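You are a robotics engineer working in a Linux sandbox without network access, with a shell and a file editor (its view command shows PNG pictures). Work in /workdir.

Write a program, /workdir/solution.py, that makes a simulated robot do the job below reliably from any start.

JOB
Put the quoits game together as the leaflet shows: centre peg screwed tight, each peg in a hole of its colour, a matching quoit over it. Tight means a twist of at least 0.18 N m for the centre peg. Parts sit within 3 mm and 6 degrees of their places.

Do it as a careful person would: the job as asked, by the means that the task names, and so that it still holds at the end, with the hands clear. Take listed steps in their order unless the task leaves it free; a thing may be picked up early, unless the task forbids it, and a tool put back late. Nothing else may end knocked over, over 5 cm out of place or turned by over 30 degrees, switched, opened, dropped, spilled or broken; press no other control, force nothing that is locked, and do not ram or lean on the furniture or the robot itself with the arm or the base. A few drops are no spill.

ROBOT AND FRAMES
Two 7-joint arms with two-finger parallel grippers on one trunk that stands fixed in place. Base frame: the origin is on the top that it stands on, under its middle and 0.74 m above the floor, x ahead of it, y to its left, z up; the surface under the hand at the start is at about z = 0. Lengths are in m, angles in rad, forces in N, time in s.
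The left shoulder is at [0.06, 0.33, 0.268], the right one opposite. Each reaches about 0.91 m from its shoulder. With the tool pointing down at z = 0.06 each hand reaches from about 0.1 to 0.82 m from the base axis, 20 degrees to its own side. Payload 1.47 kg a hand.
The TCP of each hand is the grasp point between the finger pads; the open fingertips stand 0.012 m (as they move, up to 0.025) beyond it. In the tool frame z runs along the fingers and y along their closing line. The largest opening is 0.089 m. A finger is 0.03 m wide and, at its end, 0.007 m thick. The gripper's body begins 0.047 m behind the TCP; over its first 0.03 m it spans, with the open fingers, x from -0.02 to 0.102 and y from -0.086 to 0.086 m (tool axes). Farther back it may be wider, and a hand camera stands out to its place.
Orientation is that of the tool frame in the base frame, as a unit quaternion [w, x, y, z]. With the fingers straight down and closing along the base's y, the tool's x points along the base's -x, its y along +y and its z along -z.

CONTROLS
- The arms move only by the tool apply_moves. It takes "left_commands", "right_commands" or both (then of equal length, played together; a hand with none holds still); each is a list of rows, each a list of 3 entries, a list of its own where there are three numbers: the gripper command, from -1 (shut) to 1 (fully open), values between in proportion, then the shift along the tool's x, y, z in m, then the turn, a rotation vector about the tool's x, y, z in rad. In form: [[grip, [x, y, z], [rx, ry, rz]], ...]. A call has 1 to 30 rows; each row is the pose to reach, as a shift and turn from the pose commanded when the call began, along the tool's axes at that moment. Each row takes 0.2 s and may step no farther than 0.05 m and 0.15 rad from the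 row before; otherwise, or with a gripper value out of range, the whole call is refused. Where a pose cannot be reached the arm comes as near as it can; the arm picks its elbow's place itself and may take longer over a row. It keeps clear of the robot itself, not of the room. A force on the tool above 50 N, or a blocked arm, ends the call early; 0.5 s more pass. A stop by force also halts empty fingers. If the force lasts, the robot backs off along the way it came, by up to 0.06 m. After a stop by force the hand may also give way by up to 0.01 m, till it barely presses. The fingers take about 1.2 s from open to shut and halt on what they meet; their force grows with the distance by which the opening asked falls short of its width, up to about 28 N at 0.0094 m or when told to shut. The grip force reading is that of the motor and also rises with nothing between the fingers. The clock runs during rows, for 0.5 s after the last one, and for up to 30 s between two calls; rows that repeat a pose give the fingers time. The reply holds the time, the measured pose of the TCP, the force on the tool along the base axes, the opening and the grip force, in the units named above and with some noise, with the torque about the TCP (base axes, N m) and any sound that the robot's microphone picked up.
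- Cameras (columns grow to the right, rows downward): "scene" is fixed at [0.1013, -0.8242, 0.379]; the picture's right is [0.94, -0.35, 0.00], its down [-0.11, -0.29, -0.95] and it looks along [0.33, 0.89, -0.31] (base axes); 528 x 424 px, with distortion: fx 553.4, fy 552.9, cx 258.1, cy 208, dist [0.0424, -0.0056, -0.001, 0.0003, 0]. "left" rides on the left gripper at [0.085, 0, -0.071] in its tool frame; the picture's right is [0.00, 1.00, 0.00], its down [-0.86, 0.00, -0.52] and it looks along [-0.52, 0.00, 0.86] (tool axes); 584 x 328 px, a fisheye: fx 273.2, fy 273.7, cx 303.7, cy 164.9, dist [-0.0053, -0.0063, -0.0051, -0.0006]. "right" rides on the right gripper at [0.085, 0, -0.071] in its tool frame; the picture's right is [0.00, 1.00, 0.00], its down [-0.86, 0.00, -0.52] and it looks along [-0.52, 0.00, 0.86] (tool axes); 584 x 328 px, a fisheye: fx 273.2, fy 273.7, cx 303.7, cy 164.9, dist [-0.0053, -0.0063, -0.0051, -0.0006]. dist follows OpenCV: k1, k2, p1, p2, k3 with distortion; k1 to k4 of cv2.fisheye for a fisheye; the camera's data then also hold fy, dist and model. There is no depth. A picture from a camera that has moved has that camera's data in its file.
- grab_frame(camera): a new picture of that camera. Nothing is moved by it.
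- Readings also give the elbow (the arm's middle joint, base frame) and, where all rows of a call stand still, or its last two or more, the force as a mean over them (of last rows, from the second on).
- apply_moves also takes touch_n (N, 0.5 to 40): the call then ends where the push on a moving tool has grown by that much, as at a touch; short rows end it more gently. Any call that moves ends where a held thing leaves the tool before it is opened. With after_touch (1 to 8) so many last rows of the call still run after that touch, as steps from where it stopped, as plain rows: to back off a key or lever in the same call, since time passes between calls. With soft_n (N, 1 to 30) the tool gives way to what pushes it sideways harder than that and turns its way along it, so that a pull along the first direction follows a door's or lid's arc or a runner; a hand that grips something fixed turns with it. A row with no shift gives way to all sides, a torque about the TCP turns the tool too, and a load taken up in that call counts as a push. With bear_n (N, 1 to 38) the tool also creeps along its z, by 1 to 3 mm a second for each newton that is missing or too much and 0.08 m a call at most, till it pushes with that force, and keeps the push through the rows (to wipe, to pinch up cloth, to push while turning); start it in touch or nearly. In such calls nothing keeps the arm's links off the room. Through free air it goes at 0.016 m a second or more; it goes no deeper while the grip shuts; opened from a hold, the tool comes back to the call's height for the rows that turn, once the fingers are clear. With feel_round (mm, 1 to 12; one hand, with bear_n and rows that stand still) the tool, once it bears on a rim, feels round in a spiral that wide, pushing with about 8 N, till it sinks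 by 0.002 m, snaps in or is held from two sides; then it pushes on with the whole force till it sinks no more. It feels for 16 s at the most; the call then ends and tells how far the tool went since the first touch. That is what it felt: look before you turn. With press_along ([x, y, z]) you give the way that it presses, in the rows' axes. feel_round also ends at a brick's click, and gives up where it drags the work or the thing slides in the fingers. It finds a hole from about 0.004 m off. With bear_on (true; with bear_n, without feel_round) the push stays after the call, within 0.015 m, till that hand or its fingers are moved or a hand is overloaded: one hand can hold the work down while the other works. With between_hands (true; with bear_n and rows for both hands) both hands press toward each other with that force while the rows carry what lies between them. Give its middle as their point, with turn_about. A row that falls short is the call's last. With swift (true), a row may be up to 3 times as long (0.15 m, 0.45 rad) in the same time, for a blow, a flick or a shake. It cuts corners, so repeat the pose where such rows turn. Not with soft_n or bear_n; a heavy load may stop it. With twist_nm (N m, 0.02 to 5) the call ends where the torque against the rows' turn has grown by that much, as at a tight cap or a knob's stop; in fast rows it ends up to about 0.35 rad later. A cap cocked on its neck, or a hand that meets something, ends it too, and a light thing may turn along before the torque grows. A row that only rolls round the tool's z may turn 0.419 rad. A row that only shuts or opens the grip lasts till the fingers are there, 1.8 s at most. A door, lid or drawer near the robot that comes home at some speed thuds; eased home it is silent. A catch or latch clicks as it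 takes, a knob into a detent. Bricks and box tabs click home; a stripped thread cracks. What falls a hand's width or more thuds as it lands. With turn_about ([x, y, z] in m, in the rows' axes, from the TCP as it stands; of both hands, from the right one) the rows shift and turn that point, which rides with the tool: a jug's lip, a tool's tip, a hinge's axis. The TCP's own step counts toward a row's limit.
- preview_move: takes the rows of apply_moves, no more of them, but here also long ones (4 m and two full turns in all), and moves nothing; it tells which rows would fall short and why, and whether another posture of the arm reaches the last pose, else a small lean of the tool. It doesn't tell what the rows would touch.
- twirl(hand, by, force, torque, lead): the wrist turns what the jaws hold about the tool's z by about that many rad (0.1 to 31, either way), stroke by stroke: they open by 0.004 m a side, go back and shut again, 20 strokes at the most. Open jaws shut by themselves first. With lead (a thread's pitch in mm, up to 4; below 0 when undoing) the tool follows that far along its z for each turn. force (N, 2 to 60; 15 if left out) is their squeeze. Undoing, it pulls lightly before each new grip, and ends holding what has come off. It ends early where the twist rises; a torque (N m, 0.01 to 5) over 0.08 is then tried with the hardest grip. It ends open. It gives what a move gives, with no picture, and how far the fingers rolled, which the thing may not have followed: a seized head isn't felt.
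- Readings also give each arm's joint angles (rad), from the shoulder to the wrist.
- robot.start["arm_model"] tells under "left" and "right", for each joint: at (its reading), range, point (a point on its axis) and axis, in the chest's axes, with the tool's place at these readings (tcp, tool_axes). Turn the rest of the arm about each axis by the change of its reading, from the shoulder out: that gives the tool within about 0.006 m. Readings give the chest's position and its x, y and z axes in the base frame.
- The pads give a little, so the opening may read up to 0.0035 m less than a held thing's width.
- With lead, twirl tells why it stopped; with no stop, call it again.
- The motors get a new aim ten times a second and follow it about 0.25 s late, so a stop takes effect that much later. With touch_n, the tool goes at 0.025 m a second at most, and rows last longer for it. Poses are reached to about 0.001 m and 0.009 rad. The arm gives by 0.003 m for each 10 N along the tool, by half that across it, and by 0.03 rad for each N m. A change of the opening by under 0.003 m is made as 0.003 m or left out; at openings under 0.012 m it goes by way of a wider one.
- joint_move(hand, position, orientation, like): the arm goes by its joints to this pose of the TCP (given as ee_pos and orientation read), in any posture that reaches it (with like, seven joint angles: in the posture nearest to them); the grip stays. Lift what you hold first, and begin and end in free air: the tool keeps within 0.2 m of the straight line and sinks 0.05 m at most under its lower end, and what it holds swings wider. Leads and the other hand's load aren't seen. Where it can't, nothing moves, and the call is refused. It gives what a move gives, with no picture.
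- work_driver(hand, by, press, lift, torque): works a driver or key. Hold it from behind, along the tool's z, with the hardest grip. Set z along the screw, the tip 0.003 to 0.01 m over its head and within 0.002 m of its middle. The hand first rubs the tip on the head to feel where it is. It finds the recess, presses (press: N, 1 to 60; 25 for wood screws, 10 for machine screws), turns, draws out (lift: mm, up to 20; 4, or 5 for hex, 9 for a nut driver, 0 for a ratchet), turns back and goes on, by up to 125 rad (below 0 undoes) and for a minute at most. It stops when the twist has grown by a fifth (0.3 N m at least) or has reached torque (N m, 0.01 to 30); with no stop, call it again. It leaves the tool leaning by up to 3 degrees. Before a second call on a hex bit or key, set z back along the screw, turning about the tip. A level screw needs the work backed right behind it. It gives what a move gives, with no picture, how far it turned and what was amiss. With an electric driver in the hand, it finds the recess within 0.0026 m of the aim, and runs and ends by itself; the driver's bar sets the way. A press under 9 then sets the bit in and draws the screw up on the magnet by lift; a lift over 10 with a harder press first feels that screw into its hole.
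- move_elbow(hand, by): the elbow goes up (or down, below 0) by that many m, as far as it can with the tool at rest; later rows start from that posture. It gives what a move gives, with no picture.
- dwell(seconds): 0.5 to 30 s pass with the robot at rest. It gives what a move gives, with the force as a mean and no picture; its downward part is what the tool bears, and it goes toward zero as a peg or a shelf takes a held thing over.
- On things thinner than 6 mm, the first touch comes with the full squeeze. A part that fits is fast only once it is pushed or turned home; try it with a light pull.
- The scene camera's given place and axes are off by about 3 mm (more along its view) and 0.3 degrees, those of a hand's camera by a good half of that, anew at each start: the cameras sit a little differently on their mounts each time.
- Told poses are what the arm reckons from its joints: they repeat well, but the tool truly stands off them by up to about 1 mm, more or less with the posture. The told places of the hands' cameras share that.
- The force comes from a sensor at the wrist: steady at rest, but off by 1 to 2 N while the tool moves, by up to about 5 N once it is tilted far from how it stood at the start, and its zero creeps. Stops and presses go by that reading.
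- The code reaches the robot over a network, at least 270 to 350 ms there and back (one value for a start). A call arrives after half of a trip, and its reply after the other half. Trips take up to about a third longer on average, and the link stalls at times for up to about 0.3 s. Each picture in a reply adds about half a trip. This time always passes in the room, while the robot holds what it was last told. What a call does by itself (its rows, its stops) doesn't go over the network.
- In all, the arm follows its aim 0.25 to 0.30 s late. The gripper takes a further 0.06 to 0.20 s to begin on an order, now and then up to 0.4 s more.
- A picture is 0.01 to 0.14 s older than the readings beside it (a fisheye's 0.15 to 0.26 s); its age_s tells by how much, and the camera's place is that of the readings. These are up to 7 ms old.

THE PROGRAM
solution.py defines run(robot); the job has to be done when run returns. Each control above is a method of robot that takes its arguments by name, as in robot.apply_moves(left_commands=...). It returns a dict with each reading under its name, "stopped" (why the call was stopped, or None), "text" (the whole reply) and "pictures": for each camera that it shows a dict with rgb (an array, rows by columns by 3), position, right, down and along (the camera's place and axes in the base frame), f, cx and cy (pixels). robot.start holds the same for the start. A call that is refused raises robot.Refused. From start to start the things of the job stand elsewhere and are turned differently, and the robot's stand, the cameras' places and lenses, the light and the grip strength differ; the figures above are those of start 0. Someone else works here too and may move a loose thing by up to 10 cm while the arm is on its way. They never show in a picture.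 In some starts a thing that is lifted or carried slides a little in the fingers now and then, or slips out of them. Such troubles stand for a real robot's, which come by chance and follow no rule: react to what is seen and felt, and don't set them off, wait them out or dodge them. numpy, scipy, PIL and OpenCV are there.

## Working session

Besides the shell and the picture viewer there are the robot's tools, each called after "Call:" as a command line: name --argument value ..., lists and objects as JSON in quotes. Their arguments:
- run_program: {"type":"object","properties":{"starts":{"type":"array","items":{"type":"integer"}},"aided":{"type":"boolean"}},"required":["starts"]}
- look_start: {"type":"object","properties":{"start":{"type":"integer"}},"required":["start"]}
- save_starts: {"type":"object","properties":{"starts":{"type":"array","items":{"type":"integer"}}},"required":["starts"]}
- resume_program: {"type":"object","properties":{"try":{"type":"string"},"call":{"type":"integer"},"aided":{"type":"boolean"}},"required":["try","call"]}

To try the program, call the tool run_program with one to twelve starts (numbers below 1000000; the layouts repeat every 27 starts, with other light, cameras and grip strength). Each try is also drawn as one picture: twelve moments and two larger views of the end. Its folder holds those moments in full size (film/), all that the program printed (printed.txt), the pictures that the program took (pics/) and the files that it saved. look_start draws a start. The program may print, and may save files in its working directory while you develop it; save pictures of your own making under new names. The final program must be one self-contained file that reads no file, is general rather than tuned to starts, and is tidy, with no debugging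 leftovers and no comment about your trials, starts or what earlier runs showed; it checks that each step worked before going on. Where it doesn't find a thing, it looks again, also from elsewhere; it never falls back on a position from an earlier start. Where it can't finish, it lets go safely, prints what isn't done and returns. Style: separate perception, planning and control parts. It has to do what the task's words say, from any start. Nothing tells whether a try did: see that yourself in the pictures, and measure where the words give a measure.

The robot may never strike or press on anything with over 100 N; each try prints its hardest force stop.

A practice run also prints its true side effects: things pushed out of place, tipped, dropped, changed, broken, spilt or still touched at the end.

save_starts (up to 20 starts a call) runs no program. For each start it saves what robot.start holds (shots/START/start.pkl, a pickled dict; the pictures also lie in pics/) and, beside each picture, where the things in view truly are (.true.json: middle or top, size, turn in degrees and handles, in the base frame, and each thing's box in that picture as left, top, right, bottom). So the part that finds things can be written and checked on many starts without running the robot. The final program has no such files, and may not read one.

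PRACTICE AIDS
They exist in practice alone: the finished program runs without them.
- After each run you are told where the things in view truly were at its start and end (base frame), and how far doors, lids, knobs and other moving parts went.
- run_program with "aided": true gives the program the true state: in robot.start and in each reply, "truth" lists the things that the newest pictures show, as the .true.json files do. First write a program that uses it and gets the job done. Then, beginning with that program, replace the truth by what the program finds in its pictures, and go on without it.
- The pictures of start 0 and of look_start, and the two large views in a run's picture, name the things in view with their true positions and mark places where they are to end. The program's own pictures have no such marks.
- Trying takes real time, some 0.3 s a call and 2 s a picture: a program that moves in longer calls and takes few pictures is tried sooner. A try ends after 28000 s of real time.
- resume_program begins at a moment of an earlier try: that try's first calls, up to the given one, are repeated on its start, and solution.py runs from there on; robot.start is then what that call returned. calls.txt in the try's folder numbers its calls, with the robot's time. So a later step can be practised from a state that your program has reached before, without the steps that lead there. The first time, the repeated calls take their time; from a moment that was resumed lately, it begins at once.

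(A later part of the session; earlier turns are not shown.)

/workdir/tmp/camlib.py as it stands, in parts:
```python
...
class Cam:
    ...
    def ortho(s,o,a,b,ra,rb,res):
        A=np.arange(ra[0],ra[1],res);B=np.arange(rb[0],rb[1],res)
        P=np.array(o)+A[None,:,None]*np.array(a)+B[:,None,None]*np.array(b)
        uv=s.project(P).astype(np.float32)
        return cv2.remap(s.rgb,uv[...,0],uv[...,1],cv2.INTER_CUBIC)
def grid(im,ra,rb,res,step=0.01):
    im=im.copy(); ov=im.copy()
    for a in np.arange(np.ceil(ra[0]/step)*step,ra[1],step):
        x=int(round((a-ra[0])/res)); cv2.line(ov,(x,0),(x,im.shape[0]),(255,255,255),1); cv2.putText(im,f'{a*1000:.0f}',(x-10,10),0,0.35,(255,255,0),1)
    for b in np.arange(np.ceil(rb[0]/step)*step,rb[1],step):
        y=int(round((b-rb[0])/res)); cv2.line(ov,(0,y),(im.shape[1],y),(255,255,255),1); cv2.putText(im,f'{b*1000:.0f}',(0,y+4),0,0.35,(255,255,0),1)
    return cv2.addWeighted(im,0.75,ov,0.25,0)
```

View /workdir/tmp/a.jpg

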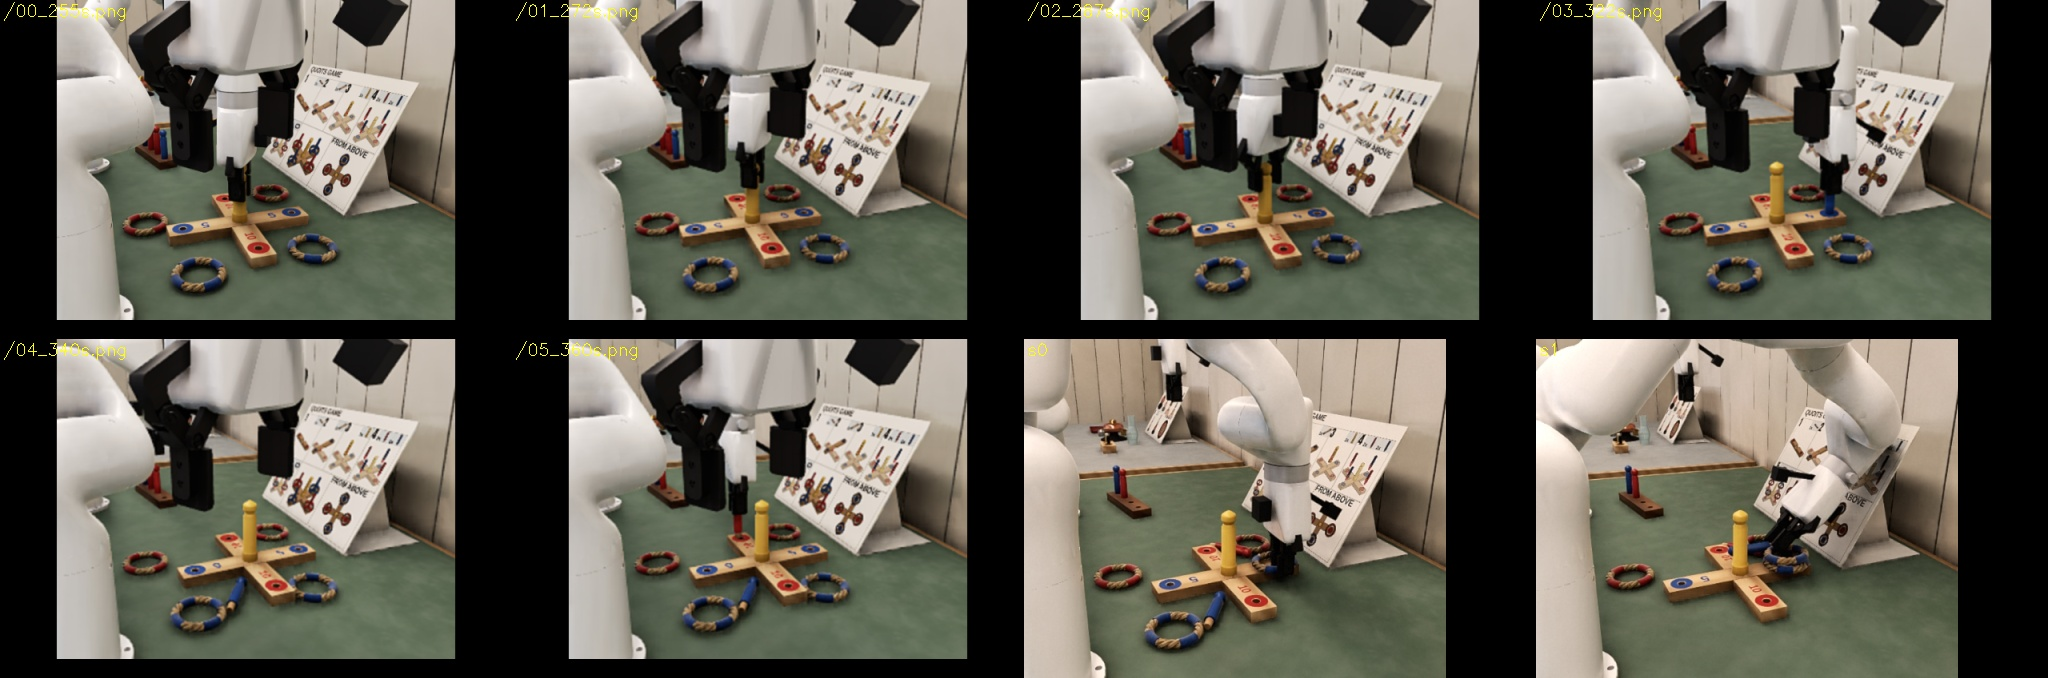

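```bash
cd /workdir
cat > solution.py <<'EOF'
import pickle
def run(robot):
    st=dict(robot.start); log=[(c,{k:v for k,v in st.items() if k!='pictures'},p) for c,p in st['pictures'].items()]
    sg={'left':1 if st['left_joint angles'][6]>0 else -1,'right':-1 if st['right_joint angles'][6]>0 else 1}
    for k in range(3):
        st.update(robot.apply_moves(**{h+'_commands':[[1,[0,0,0],[0,0,sg[h]*0.39*min(i+1,4)]] for i in range(5)] for h in sg}))
        for c in ('left','right'):
            log.append((c,{k:v for k,v in st.items() if k!='pictures'},robot.grab_frame(camera=c)['pictures'][c]))
    pickle.dump(log,open('log.pkl','wb'))
EOF
python3 - <<'EOF'
import pickle,sys;sys.path.insert(0,'tmp')
from camlib import *
for s in (3,11,15,16,19):
    st=pickle.load(open(f'shots/{s}/start.pkl','rb')); print(s,st['left_joint angles'],st['right_joint angles'])
log=pickle.load(open('runs/009_start0/log.pkl','rb'))
out=[]
for i,o,yaw in [(11,[0.297,-0.247,0.009],58),(1,[0.402,-0.036,0.009],-49)]:
    c=Cam(log[i][2]); y=np.radians(yaw); a=[np.cos(y),np.sin(y),0]; b=[np.sin(y),-np.cos(y),0]
    ra=(-0.06,0.06);rb=(-0.02,0.02); out.append(grid(c.ortho(o,a,b,ra,rb,0.00015),ra,rb,0.00015)); print(c.p)
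cv2.imwrite('tmp/a.jpg',np.hstack(out)[...,::-1])
EOF
```

```text
3 [1.058, -0.344, -0.374, 2.066, -0.126, 1.4, -2.416] [-0.951, -0.251, 0.014, 2.204, 0.003, 1.19, 2.203]
11 [0.569, -0.351, 0.012, 2.046, 0.003, 1.449, -2.56] [1.34, -0.67, -0.75, 2.11, -0.438, 1.557, -2.428]
15 [-1.513, -0.265, -0.033, 2.094, -0.009, 1.314, 1.599] [0.724, 0.304, 0.075, 1.566, -0.024, 1.272, -2.337]
16 [-0.958, -0.62, 0.531, 2.154, 0.298, 1.543, 2.62] [0.726, 0.319, 0.091, 1.459, -0.03, 1.365, -2.323]
19 [0.22, 0.138, 0.372, 1.747, -0.054, 1.264, -2.536] [-1.021, -0.267, -0.07, 2.039, -0.017, 1.37, 2.054]
[ 0.2614 -0.2735  0.1912]
[0.4499 0.039  0.2017]
```

View /workdir/tmp/a.jpg

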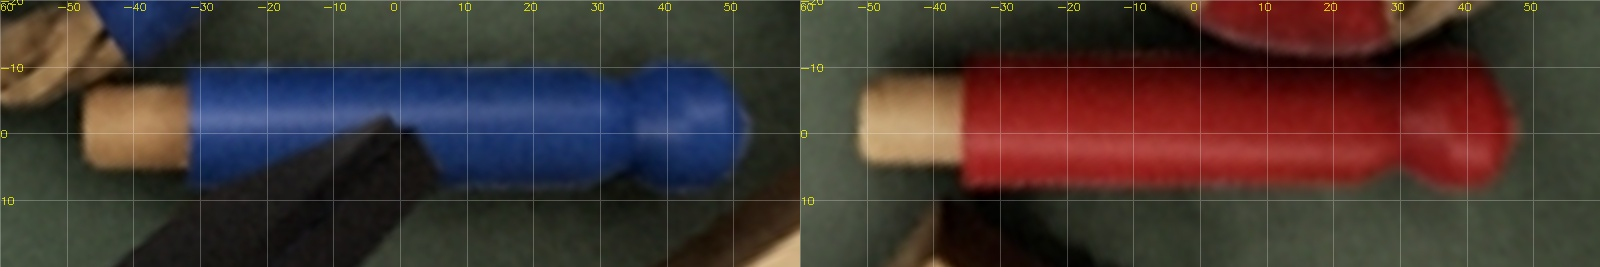

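Call:
run_program --starts '[3,5,7,8,11,15,16,20,21,23]' --aided true

```text
start 3: the program ran to its end; ended at 9 s after 9 calls; force stops 0; side effects: none; picture: runs/010_start3/film.png
truly, at the start (base frame, m): lower bar middle [0.308, -0.275, 0.016], turned -93.0 degrees; upper bar middle [0.199, -0.119, 0.01], turned -90.0 degrees; blue peg middle [0.399, 0.123, 0.055], turned -70.0 degrees; blue quoit middle [0.183, -0.378, 0.007], turned -99.0 degrees; red peg middle [0.416, 0.076, 0.055], turned -70.0 degrees; red quoit middle [0.144, -0.647, 0.007], turned 0.0 degrees; red peg middle [0.433, 0.029, 0.055], turned -70.0 degrees; red quoit middle [0.418, -0.469, 0.007], turned -145.0 degrees; blue peg middle [0.449, -0.018, 0.055], turned -70.0 degrees; blue quoit middle [0.382, -0.661, 0.007], turned 150.0 degrees; centre peg middle [0.429, -0.176, 0.014], turned 141.0 degrees; peg holder middle [0.424, 0.052, 0.011], turned -70.0 degrees
truly, at the end (base frame, m): lower bar middle [0.308, -0.275, 0.016], turned -93.0 degrees; upper bar middle [0.199, -0.119, 0.01], turned -90.0 degrees; blue peg middle [0.399, 0.123, 0.055], turned -70.0 degrees; blue quoit middle [0.183, -0.378, 0.007], turned -99.0 degrees; red peg middle [0.416, 0.076, 0.055], turned -70.0 degrees; red quoit middle [0.144, -0.647, 0.007], turned 0.0 degrees; red peg middle [0.433, 0.029, 0.055], turned -70.0 degrees; red quoit middle [0.418, -0.469, 0.007], turned -145.0 degrees; blue peg middle [0.449, -0.018, 0.055], turned -70.0 degrees; blue quoit middle [0.382, -0.661, 0.007], turned 150.0 degrees; centre peg middle [0.429, -0.176, 0.014], turned 141.0 degrees; peg holder middle [0.424, 0.052, 0.011], turned -70.0 degrees

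start 5: the program ran to its end; ended at 8 s after 9 calls; force stops 0; side effects: none; picture: runs/010_start5/film.png
truly, at the start (base frame, m): lower bar middle [0.433, 0.06, 0.016], turned -142.0 degrees; upper bar middle [0.398, 0.423, 0.01], turned 80.0 degrees; blue peg middle [0.494, 0.315, 0.055], turned -121.0 degrees; blue quoit middle [0.212, 0.247, 0.007], turned 15.0 degrees; red peg middle [0.468, 0.272, 0.055], turned -121.0 degrees; red quoit middle [-0.119, 0.072, 0.007], turned 10.0 degrees; red peg middle [0.443, 0.229, 0.055], turned -121.0 degrees; red quoit middle [0.204, -0.034, 0.007], turned 105.0 degrees; blue peg middle [0.417, 0.186, 0.055], turned -121.0 degrees; blue quoit middle [0.264, 0.088, 0.007], turned -116.0 degrees; centre peg middle [0.694, 0.325, 0.014], turned 133.0 degrees; leaflet middle [0.583, -0.037, 0.133], turned -131.0 degrees; peg holder middle [0.455, 0.25, 0.011], turned -121.0 degrees
truly, at the end (base frame, m): lower bar middle [0.433, 0.06, 0.016], turned -142.0 degrees; upper bar middle [0.398, 0.423, 0.01], turned 80.0 degrees; blue peg middle [0.494, 0.315, 0.055], turned -121.0 degrees; blue quoit middle [0.212, 0.247, 0.007], turned 15.0 degrees; red peg middle [0.468, 0.272, 0.055], turned -121.0 degrees; red quoit middle [-0.119, 0.072, 0.007], turned 10.0 degrees; red peg middle [0.443, 0.229, 0.055], turned -121.0 degrees; red quoit middle [0.204, -0.034, 0.007], turned 105.0 degrees; blue peg middle [0.417, 0.186, 0.055], turned -121.0 degrees; blue quoit middle [0.264, 0.088, 0.007], turned -116.0 degrees; centre peg middle [0.694, 0.325, 0.014], turned 133.0 degrees; leaflet middle [0.583, -0.037, 0.133], turned -131.0 degrees; peg holder middle [0.455, 0.25, 0.011], turned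 -121.0 degrees

start 7: the program ran to its end; ended at 9 s after 9 calls; force stops 0; side effects: none; picture: runs/010_start7/film.png
truly, at the start (base frame, m): lower bar middle [0.196, 0.175, 0.016], turned -160.0 degrees; upper bar middle [0.322, 0.335, 0.01], turned 6.0 degrees; blue peg middle [0.186, 0.599, 0.055], turned -80.0 degrees; blue quoit middle [0.409, 0.15, 0.007], turned -103.0 degrees; red peg middle [0.194, 0.55, 0.055], turned -80.0 degrees; red quoit middle [0.182, 0.0, 0.007], turned 78.0 degrees; red peg middle [0.203, 0.501, 0.055], turned -80.0 degrees; red quoit middle [0.458, -0.041, 0.007], turned 25.0 degrees; blue peg middle [0.211, 0.451, 0.055], turned -80.0 degrees; blue quoit middle [0.192, -0.161, 0.007], turned -19.0 degrees; centre peg middle [0.317, 0.551, 0.014], turned 2.0 degrees; leaflet middle [0.599, 0.251, 0.133], turned -88.0 degrees; peg holder middle [0.198, 0.525, 0.011], turned -80.0 degrees
truly, at the end (base frame, m): lower bar middle [0.196, 0.175, 0.016], turned -160.0 degrees; upper bar middle [0.322, 0.335, 0.01], turned 6.0 degrees; blue peg middle [0.186, 0.599, 0.055], turned -80.0 degrees; blue quoit middle [0.409, 0.15, 0.007], turned -103.0 degrees; red peg middle [0.194, 0.55, 0.055], turned -80.0 degrees; red quoit middle [0.182, 0.0, 0.007], turned 78.0 degrees; red peg middle [0.203, 0.501, 0.055], turned -80.0 degrees; red quoit middle [0.458, -0.041, 0.007], turned 25.0 degrees; blue peg middle [0.211, 0.451, 0.055], turned -80.0 degrees; blue quoit middle [0.192, -0.161, 0.007], turned -19.0 degrees; centre peg middle [0.317, 0.551, 0.014], turned 2.0 degrees; leaflet middle [0.599, 0.251, 0.133], turned -88.0 degrees; peg holder middle [0.198, 0.525, 0.011], turned -80.0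 degrees

start 8: the program ran to its end; ended at 8 s after 9 calls; force stops 0; side effects: none; picture: runs/010_start8/film.png
truly, at the start (base frame, m): lower bar middle [0.305, -0.079, 0.016], turned 31.0 degrees; upper bar middle [-0.052, -0.135, 0.01], turned -47.0 degrees; blue peg middle [0.068, 0.077, 0.055], turned -45.0 degrees; blue quoit middle [0.393, -0.391, 0.007], turned -33.0 degrees; red peg middle [0.104, 0.042, 0.055], turned -45.0 degrees; red quoit middle [0.584, -0.533, 0.007], turned -172.0 degrees; red peg middle [0.139, 0.007, 0.055], turned -45.0 degrees; red quoit middle [0.343, -0.261, 0.007], turned 171.0 degrees; blue peg middle [0.175, -0.028, 0.055], turned -45.0 degrees; blue quoit middle [0.718, -0.419, 0.007], turned 76.0 degrees; centre peg middle [0.164, -0.185, 0.014], turned -41.0 degrees; leaflet middle [0.608, -0.005, 0.133], turned -47.0 degrees; peg holder middle [0.122, 0.024, 0.011], turned -45.0 degrees
truly, at the end (base frame, m): lower bar middle [0.305, -0.079, 0.016], turned 31.0 degrees; upper bar middle [-0.052, -0.135, 0.01], turned -47.0 degrees; blue peg middle [0.068, 0.077, 0.055], turned -45.0 degrees; blue quoit middle [0.393, -0.391, 0.007], turned -33.0 degrees; red peg middle [0.104, 0.042, 0.055], turned -45.0 degrees; red quoit middle [0.584, -0.533, 0.007], turned -172.0 degrees; red peg middle [0.139, 0.007, 0.055], turned -45.0 degrees; red quoit middle [0.343, -0.261, 0.007], turned 171.0 degrees; blue peg middle [0.175, -0.028, 0.055], turned -45.0 degrees; blue quoit middle [0.718, -0.419, 0.007], turned 76.0 degrees; centre peg middle [0.164, -0.185, 0.014], turned -41.0 degrees; leaflet middle [0.608, -0.005, 0.133], turned -47.0 degrees; peg holder middle [0.122, 0.024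, 0.011], turned -45.0 degrees

start 11: the program ran to its end; ended at 9 s after 9 calls; force stops 0; side effects: none; picture: runs/010_start11/film.png
truly, at the start (base frame, m): lower bar middle [0.623, -0.196, 0.016], turned 135.0 degrees; upper bar middle [0.264, -0.129, 0.01], turned -169.0 degrees; blue peg middle [0.21, 0.034, 0.055], turned -7.0 degrees; blue quoit middle [0.797, 0.094, 0.007], turned -81.0 degrees; red peg middle [0.26, 0.028, 0.055], turned -7.0 degrees; red quoit middle [0.88, -0.206, 0.007], turned 178.0 degrees; red peg middle [0.31, 0.022, 0.055], turned -7.0 degrees; red quoit middle [0.639, 0.046, 0.007], turned -98.0 degrees; blue peg middle [0.359, 0.016, 0.055], turned -7.0 degrees; blue quoit middle [0.874, -0.076, 0.007], turned 142.0 degrees; centre peg middle [0.319, 0.17, 0.014], turned -162.0 degrees; peg holder middle [0.285, 0.025, 0.011], turned -7.0 degrees; leaflet middle [0.553, 0.335, 0.133], turned 2.0 degrees
truly, at the end (base frame, m): lower bar middle [0.623, -0.196, 0.016], turned 135.0 degrees; upper bar middle [0.264, -0.129, 0.01], turned -169.0 degrees; blue peg middle [0.21, 0.034, 0.055], turned -7.0 degrees; blue quoit middle [0.797, 0.094, 0.007], turned -81.0 degrees; red peg middle [0.26, 0.028, 0.055], turned -7.0 degrees; red quoit middle [0.88, -0.206, 0.007], turned 178.0 degrees; red peg middle [0.31, 0.022, 0.055], turned -7.0 degrees; red quoit middle [0.639, 0.046, 0.007], turned -98.0 degrees; blue peg middle [0.359, 0.016, 0.055], turned -7.0 degrees; blue quoit middle [0.874, -0.076, 0.007], turned 142.0 degrees; centre peg middle [0.319, 0.17, 0.014], turned -162.0 degrees; peg holder middle [0.285, 0.025, 0.011], turned -7.0 degrees; leaflet middle [0.553, 0.335,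 0.133], turned 2.0 degrees

start 15: the program ran to its end; ended at 8 s after 9 calls; force stops 0; side effects: none; picture: runs/010_start15/film.png
truly, at the start (base frame, m): lower bar middle [0.207, 0.186, 0.016], turned -101.0 degrees; upper bar middle [-0.084, 0.38, 0.01], turned -98.0 degrees; blue peg middle [0.153, 0.529, 0.055], turned -69.0 degrees; blue quoit middle [0.067, 0.116, 0.007], turned 161.0 degrees; red peg middle [0.171, 0.482, 0.055], turned -69.0 degrees; red quoit middle [0.087, -0.191, 0.007], turned 134.0 degrees; red peg middle [0.188, 0.436, 0.055], turned -69.0 degrees; red quoit middle [0.258, -0.11, 0.007], turned -92.0 degrees; blue peg middle [0.206, 0.389, 0.055], turned -69.0 degrees; blue quoit middle [0.12, -0.033, 0.007], turned -78.0 degrees; centre peg middle [0.323, 0.231, 0.014], turned 108.0 degrees; leaflet middle [0.5, 0.194, 0.133], turned -93.0 degrees; peg holder middle [0.18, 0.459, 0.011], turned -69.0 degrees
truly, at the end (base frame, m): lower bar middle [0.207, 0.186, 0.016], turned -101.0 degrees; upper bar middle [-0.084, 0.38, 0.01], turned -98.0 degrees; blue peg middle [0.153, 0.529, 0.055], turned -69.0 degrees; blue quoit middle [0.067, 0.116, 0.007], turned 161.0 degrees; red peg middle [0.171, 0.482, 0.055], turned -69.0 degrees; red quoit middle [0.087, -0.191, 0.007], turned 134.0 degrees; red peg middle [0.188, 0.436, 0.055], turned -69.0 degrees; red quoit middle [0.258, -0.11, 0.007], turned -92.0 degrees; blue quoit middle [0.12, -0.033, 0.007], turned -78.0 degrees; centre peg middle [0.323, 0.231, 0.014], turned 108.0 degrees; leaflet middle [0.5, 0.194, 0.133], turned -93.0 degrees; peg holder middle [0.18, 0.459, 0.011], turned -69.0 degrees

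start 16: the program ran to its end; ended at 9 s after 9 calls; force stops 0; side effects: none; picture: runs/010_start16/film.png
truly, at the start (base frame, m): lower bar middle [0.193, 0.368, 0.016], turned 144.0 degrees; upper bar middle [0.374, 0.166, 0.01], turned 61.0 degrees; blue peg middle [0.025, 0.167, 0.055], turned 35.0 degrees; blue quoit middle [0.496, 0.404, 0.007], turned -43.0 degrees; red peg middle [0.066, 0.196, 0.055], turned 35.0 degrees; red quoit middle [0.599, 0.559, 0.007], turned -3.0 degrees; red peg middle [0.107, 0.225, 0.055], turned 35.0 degrees; red quoit middle [0.288, 0.536, 0.007], turned 29.0 degrees; blue peg middle [0.147, 0.254, 0.055], turned 35.0 degrees; blue quoit middle [0.473, 0.633, 0.007], turned -40.0 degrees; centre peg middle [0.233, 0.016, 0.014], turned -87.0 degrees
truly, at the end (base frame, m): lower bar middle [0.193, 0.368, 0.016], turned 144.0 degrees; upper bar middle [0.374, 0.166, 0.01], turned 61.0 degrees; blue peg middle [0.025, 0.167, 0.055], turned 35.0 degrees; blue quoit middle [0.496, 0.404, 0.007], turned -43.0 degrees; red peg middle [0.066, 0.196, 0.055], turned 35.0 degrees; red quoit middle [0.599, 0.559, 0.007], turned -3.0 degrees; red peg middle [0.107, 0.225, 0.055], turned 35.0 degrees; red quoit middle [0.288, 0.536, 0.007], turned 29.0 degrees; blue peg middle [0.147, 0.254, 0.055], turned 35.0 degrees; blue quoit middle [0.473, 0.633, 0.007], turned -40.0 degrees; centre peg middle [0.233, 0.016, 0.014], turned -87.0 degrees

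start 20: the program ran to its end; ended at 9 s after 9 calls; force stops 0; side effects: none; picture: runs/010_start20/film.png
truly, at the start (base frame, m): lower bar middle [0.434, 0.219, 0.016], turned -123.0 degrees; upper bar middle [0.561, 0.565, 0.01], turned -86.0 degrees; blue peg middle [0.727, 0.439, 0.055], turned -129.0 degrees; blue quoit middle [0.249, -0.051, 0.007], turned -40.0 degrees; red peg middle [0.696, 0.4, 0.055], turned -129.0 degrees; red quoit middle [0.11, 0.102, 0.007], turned 72.0 degrees; red peg middle [0.664, 0.361, 0.055], turned -129.0 degrees; red quoit middle [0.294, 0.256, 0.007], turned 142.0 degrees; blue peg middle [0.633, 0.322, 0.055], turned -129.0 degrees; blue quoit middle [0.144, -0.168, 0.007], turned -113.0 degrees; centre peg middle [0.302, 0.436, 0.014], turned 180.0 degrees; leaflet middle [0.555, -0.024, 0.133], turned -139.0 degrees
truly, at the end (base frame, m): lower bar middle [0.434, 0.219, 0.016], turned -123.0 degrees; upper bar middle [0.561, 0.565, 0.01], turned -86.0 degrees; blue peg middle [0.727, 0.439, 0.055], turned -129.0 degrees; blue quoit middle [0.249, -0.051, 0.007], turned -40.0 degrees; red peg middle [0.696, 0.4, 0.055], turned -129.0 degrees; red quoit middle [0.11, 0.102, 0.007], turned 72.0 degrees; red peg middle [0.664, 0.361, 0.055], turned -129.0 degrees; red quoit middle [0.294, 0.256, 0.007], turned 142.0 degrees; blue peg middle [0.633, 0.322, 0.055], turned -129.0 degrees; blue quoit middle [0.144, -0.168, 0.007], turned -113.0 degrees; centre peg middle [0.302, 0.436, 0.014], turned 180.0 degrees; leaflet middle [0.555, -0.024, 0.133], turned -139.0 degrees

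start 21: the program ran to its end; ended at 9 s after 9 calls; force stops 0; side effects: none; picture: runs/010_start21/film.png
truly, at the start (base frame, m): lower bar middle [0.3, 0.02, 0.016], turned -92.0 degrees; upper bar middle [0.189, 0.266, 0.01], turned 97.0 degrees; blue peg middle [0.372, 0.402, 0.055], turned -100.0 degrees; blue quoit middle [0.413, -0.134, 0.007], turned 6.0 degrees; red peg middle [0.363, 0.353, 0.055], turned -100.0 degrees; red quoit middle [0.345, -0.402, 0.007], turned -68.0 degrees; red peg middle [0.354, 0.304, 0.055], turned -100.0 degrees; red quoit middle [0.431, 0.051, 0.007], turned -90.0 degrees; blue peg middle [0.345, 0.255, 0.055], turned -100.0 degrees; blue quoit middle [0.193, -0.192, 0.007], turned -138.0 degrees; centre peg middle [0.456, 0.217, 0.014], turned -116.0 degrees; leaflet middle [0.624, 0.081, 0.133], turned -90.0 degrees; peg holder middle [0.358, 0.328, 0.011], turned -100.0 degrees
truly, at the end (base frame, m): lower bar middle [0.3, 0.02, 0.016], turned -92.0 degrees; upper bar middle [0.189, 0.266, 0.01], turned 97.0 degrees; blue peg middle [0.372, 0.402, 0.055], turned -100.0 degrees; blue quoit middle [0.413, -0.134, 0.007], turned 6.0 degrees; red peg middle [0.363, 0.353, 0.055], turned -100.0 degrees; red quoit middle [0.345, -0.402, 0.007], turned -68.0 degrees; red peg middle [0.354, 0.304, 0.055], turned -100.0 degrees; red quoit middle [0.431, 0.051, 0.007], turned -90.0 degrees; blue peg middle [0.345, 0.255, 0.055], turned -100.0 degrees; blue quoit middle [0.193, -0.192, 0.007], turned -138.0 degrees; centre peg middle [0.456, 0.217, 0.014], turned -116.0 degrees; leaflet middle [0.624, 0.081, 0.133], turned -90.0 degrees; peg holder middle [0.358, 0.328, 0.011], turned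 -100.0 degrees

start 23: the program ran to its end; ended at 9 s after 9 calls; force stops 0; side effects: none; picture: runs/010_start23/film.png
truly, at the start (base frame, m): lower bar middle [0.091, 0.195, 0.016], turned 166.0 degrees; upper bar middle [0.181, 0.527, 0.01], turned 96.0 degrees; blue peg middle [0.336, 0.592, 0.055], turned -100.0 degrees; blue quoit middle [0.351, 0.018, 0.007], turned 62.0 degrees; red peg middle [0.327, 0.543, 0.055], turned -100.0 degrees; red quoit middle [0.143, -0.131, 0.007], turned 55.0 degrees; red peg middle [0.318, 0.494, 0.055], turned -100.0 degrees; red quoit middle [0.154, 0.02, 0.007], turned 153.0 degrees; blue peg middle [0.309, 0.445, 0.055], turned -100.0 degrees; blue quoit middle [0.273, -0.187, 0.007], turned -11.0 degrees; centre peg middle [0.487, 0.265, 0.014], turned 67.0 degrees; leaflet middle [0.648, 0.127, 0.133], turned -90.0 degrees; peg holder middle [0.322, 0.518, 0.011], turned -100.0 degrees
truly, at the end (base frame, m): lower bar middle [0.091, 0.195, 0.016], turned 166.0 degrees; upper bar middle [0.181, 0.527, 0.01], turned 96.0 degrees; blue peg middle [0.336, 0.592, 0.055], turned -100.0 degrees; blue quoit middle [0.351, 0.018, 0.007], turned 62.0 degrees; red peg middle [0.327, 0.543, 0.055], turned -100.0 degrees; red quoit middle [0.143, -0.131, 0.007], turned 55.0 degrees; red peg middle [0.318, 0.494, 0.055], turned -100.0 degrees; red quoit middle [0.154, 0.02, 0.007], turned 153.0 degrees; blue peg middle [0.309, 0.445, 0.055], turned -100.0 degrees; blue quoit middle [0.273, -0.187, 0.007], turned -11.0 degrees; centre peg middle [0.487, 0.265, 0.014], turned 67.0 degrees; leaflet middle [0.648, 0.127, 0.133], turned -90.0 degrees; peg holder middle [0.322, 0.518, 0.011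], turned -100.0 degrees
```

```bash
cd /workdir; ls . src tmp runs; cat tmp/camlib.py; cat tmp/kin.py; cat tmp/mont.py
```

```text
.:
pics
runs
shots
solution.py
src
start0
tmp

runs:
003_start0
004_start0
005_start0
006_start0
007_start0
008_start0
009_start0
010_start11
010_start15
010_start16
010_start20
010_start21
010_start23
010_start3
010_start5
010_start7
010_start8

src:

tmp:
a.jpg
b.jpg
body.py
camlib.py
exp.py
exphead.py
k0.py
kin.py
m0.jpg
m1.jpg
m2.jpg
mont.py
s0_left.png
s0_right.png
s0_scene.png
import numpy as np, cv2
class Cam:
    def __init__(s,pic):
        s.rgb=pic['rgb']; s.p=np.array(pic['position'],float)
        M=np.array([pic['right'],pic['down'],pic['along']],float).T
        u,_,vt=np.linalg.svd(M); s.R=u@vt
        s.fx=pic['f']; s.fy=pic.get('fy',pic['f']); s.cx=pic['cx']; s.cy=pic['cy']; s.d=np.array(pic['dist'],float); s.fish=pic['model']=='fisheye'
    def project(s,P):
        c=(np.asarray(P,float)-s.p)@s.R
        x,y,z=c[...,0],c[...,1],c[...,2]
        if s.fish:
            r=np.hypot(x,y)+1e-12; th=np.arctan2(r,z); t2=th*th; k=s.d
            m=th*(1+t2*(k[0]+t2*(k[1]+t2*(k[2]+t2*k[3]))))/r
            u,v=x*m,y*m
        else:
            x=x/z;y=y/z;r2=x*x+y*y;k1,k2,p1,p2,k3=s.d
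            m=1+r2*(k1+r2*(k2+r2*k3))
            u=x*m+2*p1*x*y+p2*(r2+2*x*x); v=y*m+p1*(r2+2*y*y)+2*p2*x*y
        return np.stack([s.fx*u+s.cx,s.fy*v+s.cy],-1)
    def rays(s,uv):
        uv=np.asarray(uv,float); u=(uv[...,0]-s.cx)/s.fx; v=(uv[...,1]-s.cy)/s.fy
        if s.fish:
            td=np.hypot(u,v)+1e-12; th=td.copy(); k=s.d
            for _ in range(8):
                t2=th*th; th=td/(1+t2*(k[0]+t2*(k[1]+t2*(k[2]+t2*k[3]))))
            d=np.stack([np.sin(th)*u/td,np.sin(th)*v/td,np.cos(th)],-1)
        else:
            x,y=u.copy(),v.copy();k1,k2,p1,p2,k3=s.d
            for _ in range(8):
                r2=x*x+y*y;m=1+r2*(k1+r2*(k2+r2*k3))
                x,y=(u-2*p1*x*y-p2*(r2+2*x*x))/m,(v-p1*(r2+2*y*y)-2*p2*x*y)/m
            d=np.stack([x,y,np.ones_like(x)],-1); d/=np.linalg.norm(d,axis=-1,keepdims=True)
        return d@s.R.T
    def ground(s,uv,z):
        d=s.rays(uv); return s.p+d*((z-s.p[2])/d[...,2])[...,None]
    def ortho(s,o,a,b,ra,rb,res):
        A=np.arange(ra[0],ra[1],res);B=np.arange(rb[0],rb[1],res)
        P=np.array(o)+A[None,:,None]*np.array(a)+B[:,None,None]*np.array(b)
        uv=s.project(P).astype(np.float32)
        return cv2.remap(s.rgb,uv[...,0],uv[...,1],cv2.INTER_CUBIC)
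def grid(im,ra,rb,res,step=0.01):
    im=im.copy(); ov=im.copy()
    for a in np.arange(np.ceil(ra[0]/step)*step,ra[1],step):
        x=int(round((a-ra[0])/res)); cv2.line(ov,(x,0),(x,im.shape[0]),(255,255,255),1); cv2.putText(im,f'{a*1000:.0f}',(x-10,10),0,0.35,(255,255,0),1)
    for b in np.arange(np.ceil(rb[0]/step)*step,rb[1],step):
        y=int(round((b-rb[0])/res)); cv2.line(ov,(0,y),(im.shape[1],y),(255,255,255),1); cv2.putText(im,f'{b*1000:.0f}',(0,y+4),0,0.35,(255,255,0),1)
    return cv2.addWeighted(im,0.75,ov,0.25,0)
import numpy as np
from scipy.spatial.transform import Rotation as Rot
def quat(R):
    x,y,z,w=Rot.from_matrix(R).as_quat(); return [float(w),float(x),float(y),float(z)]
def mat(q): return Rot.from_quat([q[1],q[2],q[3],q[0]]).as_matrix()
def down(yaw,pitch=0.0,roll=0.0):
    return Rot.from_euler('z',yaw).as_matrix()@np.diag([1.,-1,-1])@Rot.from_euler('y',pitch).as_matrix()@Rot.from_euler('x',roll).as_matrix()
def skew(a): return np.array([[0,-a[2],a[1]],[a[2],0,-a[0]],[-a[1],a[0],0]])
class Arm:
    def __init__(s,start,h):
        m=start['arm_model'][h]; off=np.array([0,0,0.268])
        s.lim=np.array(m['range'])
        R=np.eye(3);t=np.zeros(3);P=[];A=[]
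        for i in range(7):
            a=np.array(m['axis'][i]);a/=np.linalg.norm(a);p=np.array(m['point'][i])+off
            P.append(R@p+t);A.append(R@a)
            r=Rot.from_rotvec(-a*m['at'][i]).as_matrix()
            t=R@(p-r@p)+t;R=R@r
        s.P=np.array(P);s.A=np.array(A);s.p0=R@(np.array(m['tcp'])+off)+t;s.R0=Rot.from_matrix(R@np.array(m['tool_axes']).T).as_matrix()
        s.K=np.array([skew(a) for a in s.A]);s.K2=s.K@s.K
    def frames(s,q):
        q=np.atleast_2d(q);n=len(q)
        r=np.eye(3)+np.sin(q)[...,None,None]*s.K+(1-np.cos(q))[...,None,None]*s.K2
        tt=s.P-np.einsum('njab,jb->nja',r,s.P)
        Rs=np.empty((n,7,3,3));ts=np.empty((n,7,3))
        R=r[:,0];t=tt[:,0];Rs[:,0]=R;ts[:,0]=t
        for j in range(1,7):
            t=t+np.einsum('nab,nb->na',R,tt[:,j]);R=R@r[:,j];Rs[:,j]=R;ts[:,j]=t
        return Rs,ts
    def fk(s,q):
        Rs,ts=s.frames(q); return Rs[:,6]@s.p0+ts[:,6],Rs[:,6]@s.R0
    def ik(s,p,R,q,it=100):
        q=np.array(np.atleast_2d(q),float)
        for _ in range(it):
            Rs,ts=s.frames(q);pe=Rs[:,6]@s.p0+ts[:,6];Re=Rs[:,6]@s.R0
            e=np.hstack([p-pe,0.3*Rot.from_matrix(R@Re.transpose(0,2,1)).as_rotvec()])
            A=np.einsum('njab,jb->nja',Rs,s.A);P=np.einsum('njab,jb->nja',Rs,s.P)+ts
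            J=np.concatenate([np.cross(A,pe[:,None]-P),0.3*A],2)
            dq=(J@np.linalg.solve(J.transpose(0,2,1)@J+1e-4*np.eye(6),e[...,None]))[...,0]
            dq*=np.minimum(1,0.3/(np.abs(dq).max(1,keepdims=True)+1e-9))
            q=np.clip(q+dq,s.lim[:,0]+0.05,s.lim[:,1]-0.05)
        return q,np.linalg.norm(e,axis=1)
import cv2,numpy as np,sys,glob
def mont(ims,cols,out,scale=1.0,labels=None):
    ims=[cv2.resize(i,None,fx=scale,fy=scale,interpolation=cv2.INTER_CUBIC if scale>1 else cv2.INTER_AREA) for i in ims]
    h=max(i.shape[0] for i in ims); w=max(i.shape[1] for i in ims)
    rows=(len(ims)+cols-1)//cols
    can=np.zeros((rows*h,cols*w,3),np.uint8)
    for k,i in enumerate(ims):
        y,x=k//cols*h,k%cols*w
        can[y:y+i.shape[0],x:x+i.shape[1]]=i
        cv2.putText(can,str(labels[k] if labels else k),(x+3,y+16),0,0.55,(0,255,255),1)
    cv2.imwrite(out,can)
if __name__=='__main__':
    fs=sys.argv[4:]
    mont([cv2.imread(f) for f in fs],int(sys.argv[2]),sys.argv[1],float(sys.argv[3]),[f.split('/')[-1][:-4] for f in fs])
```

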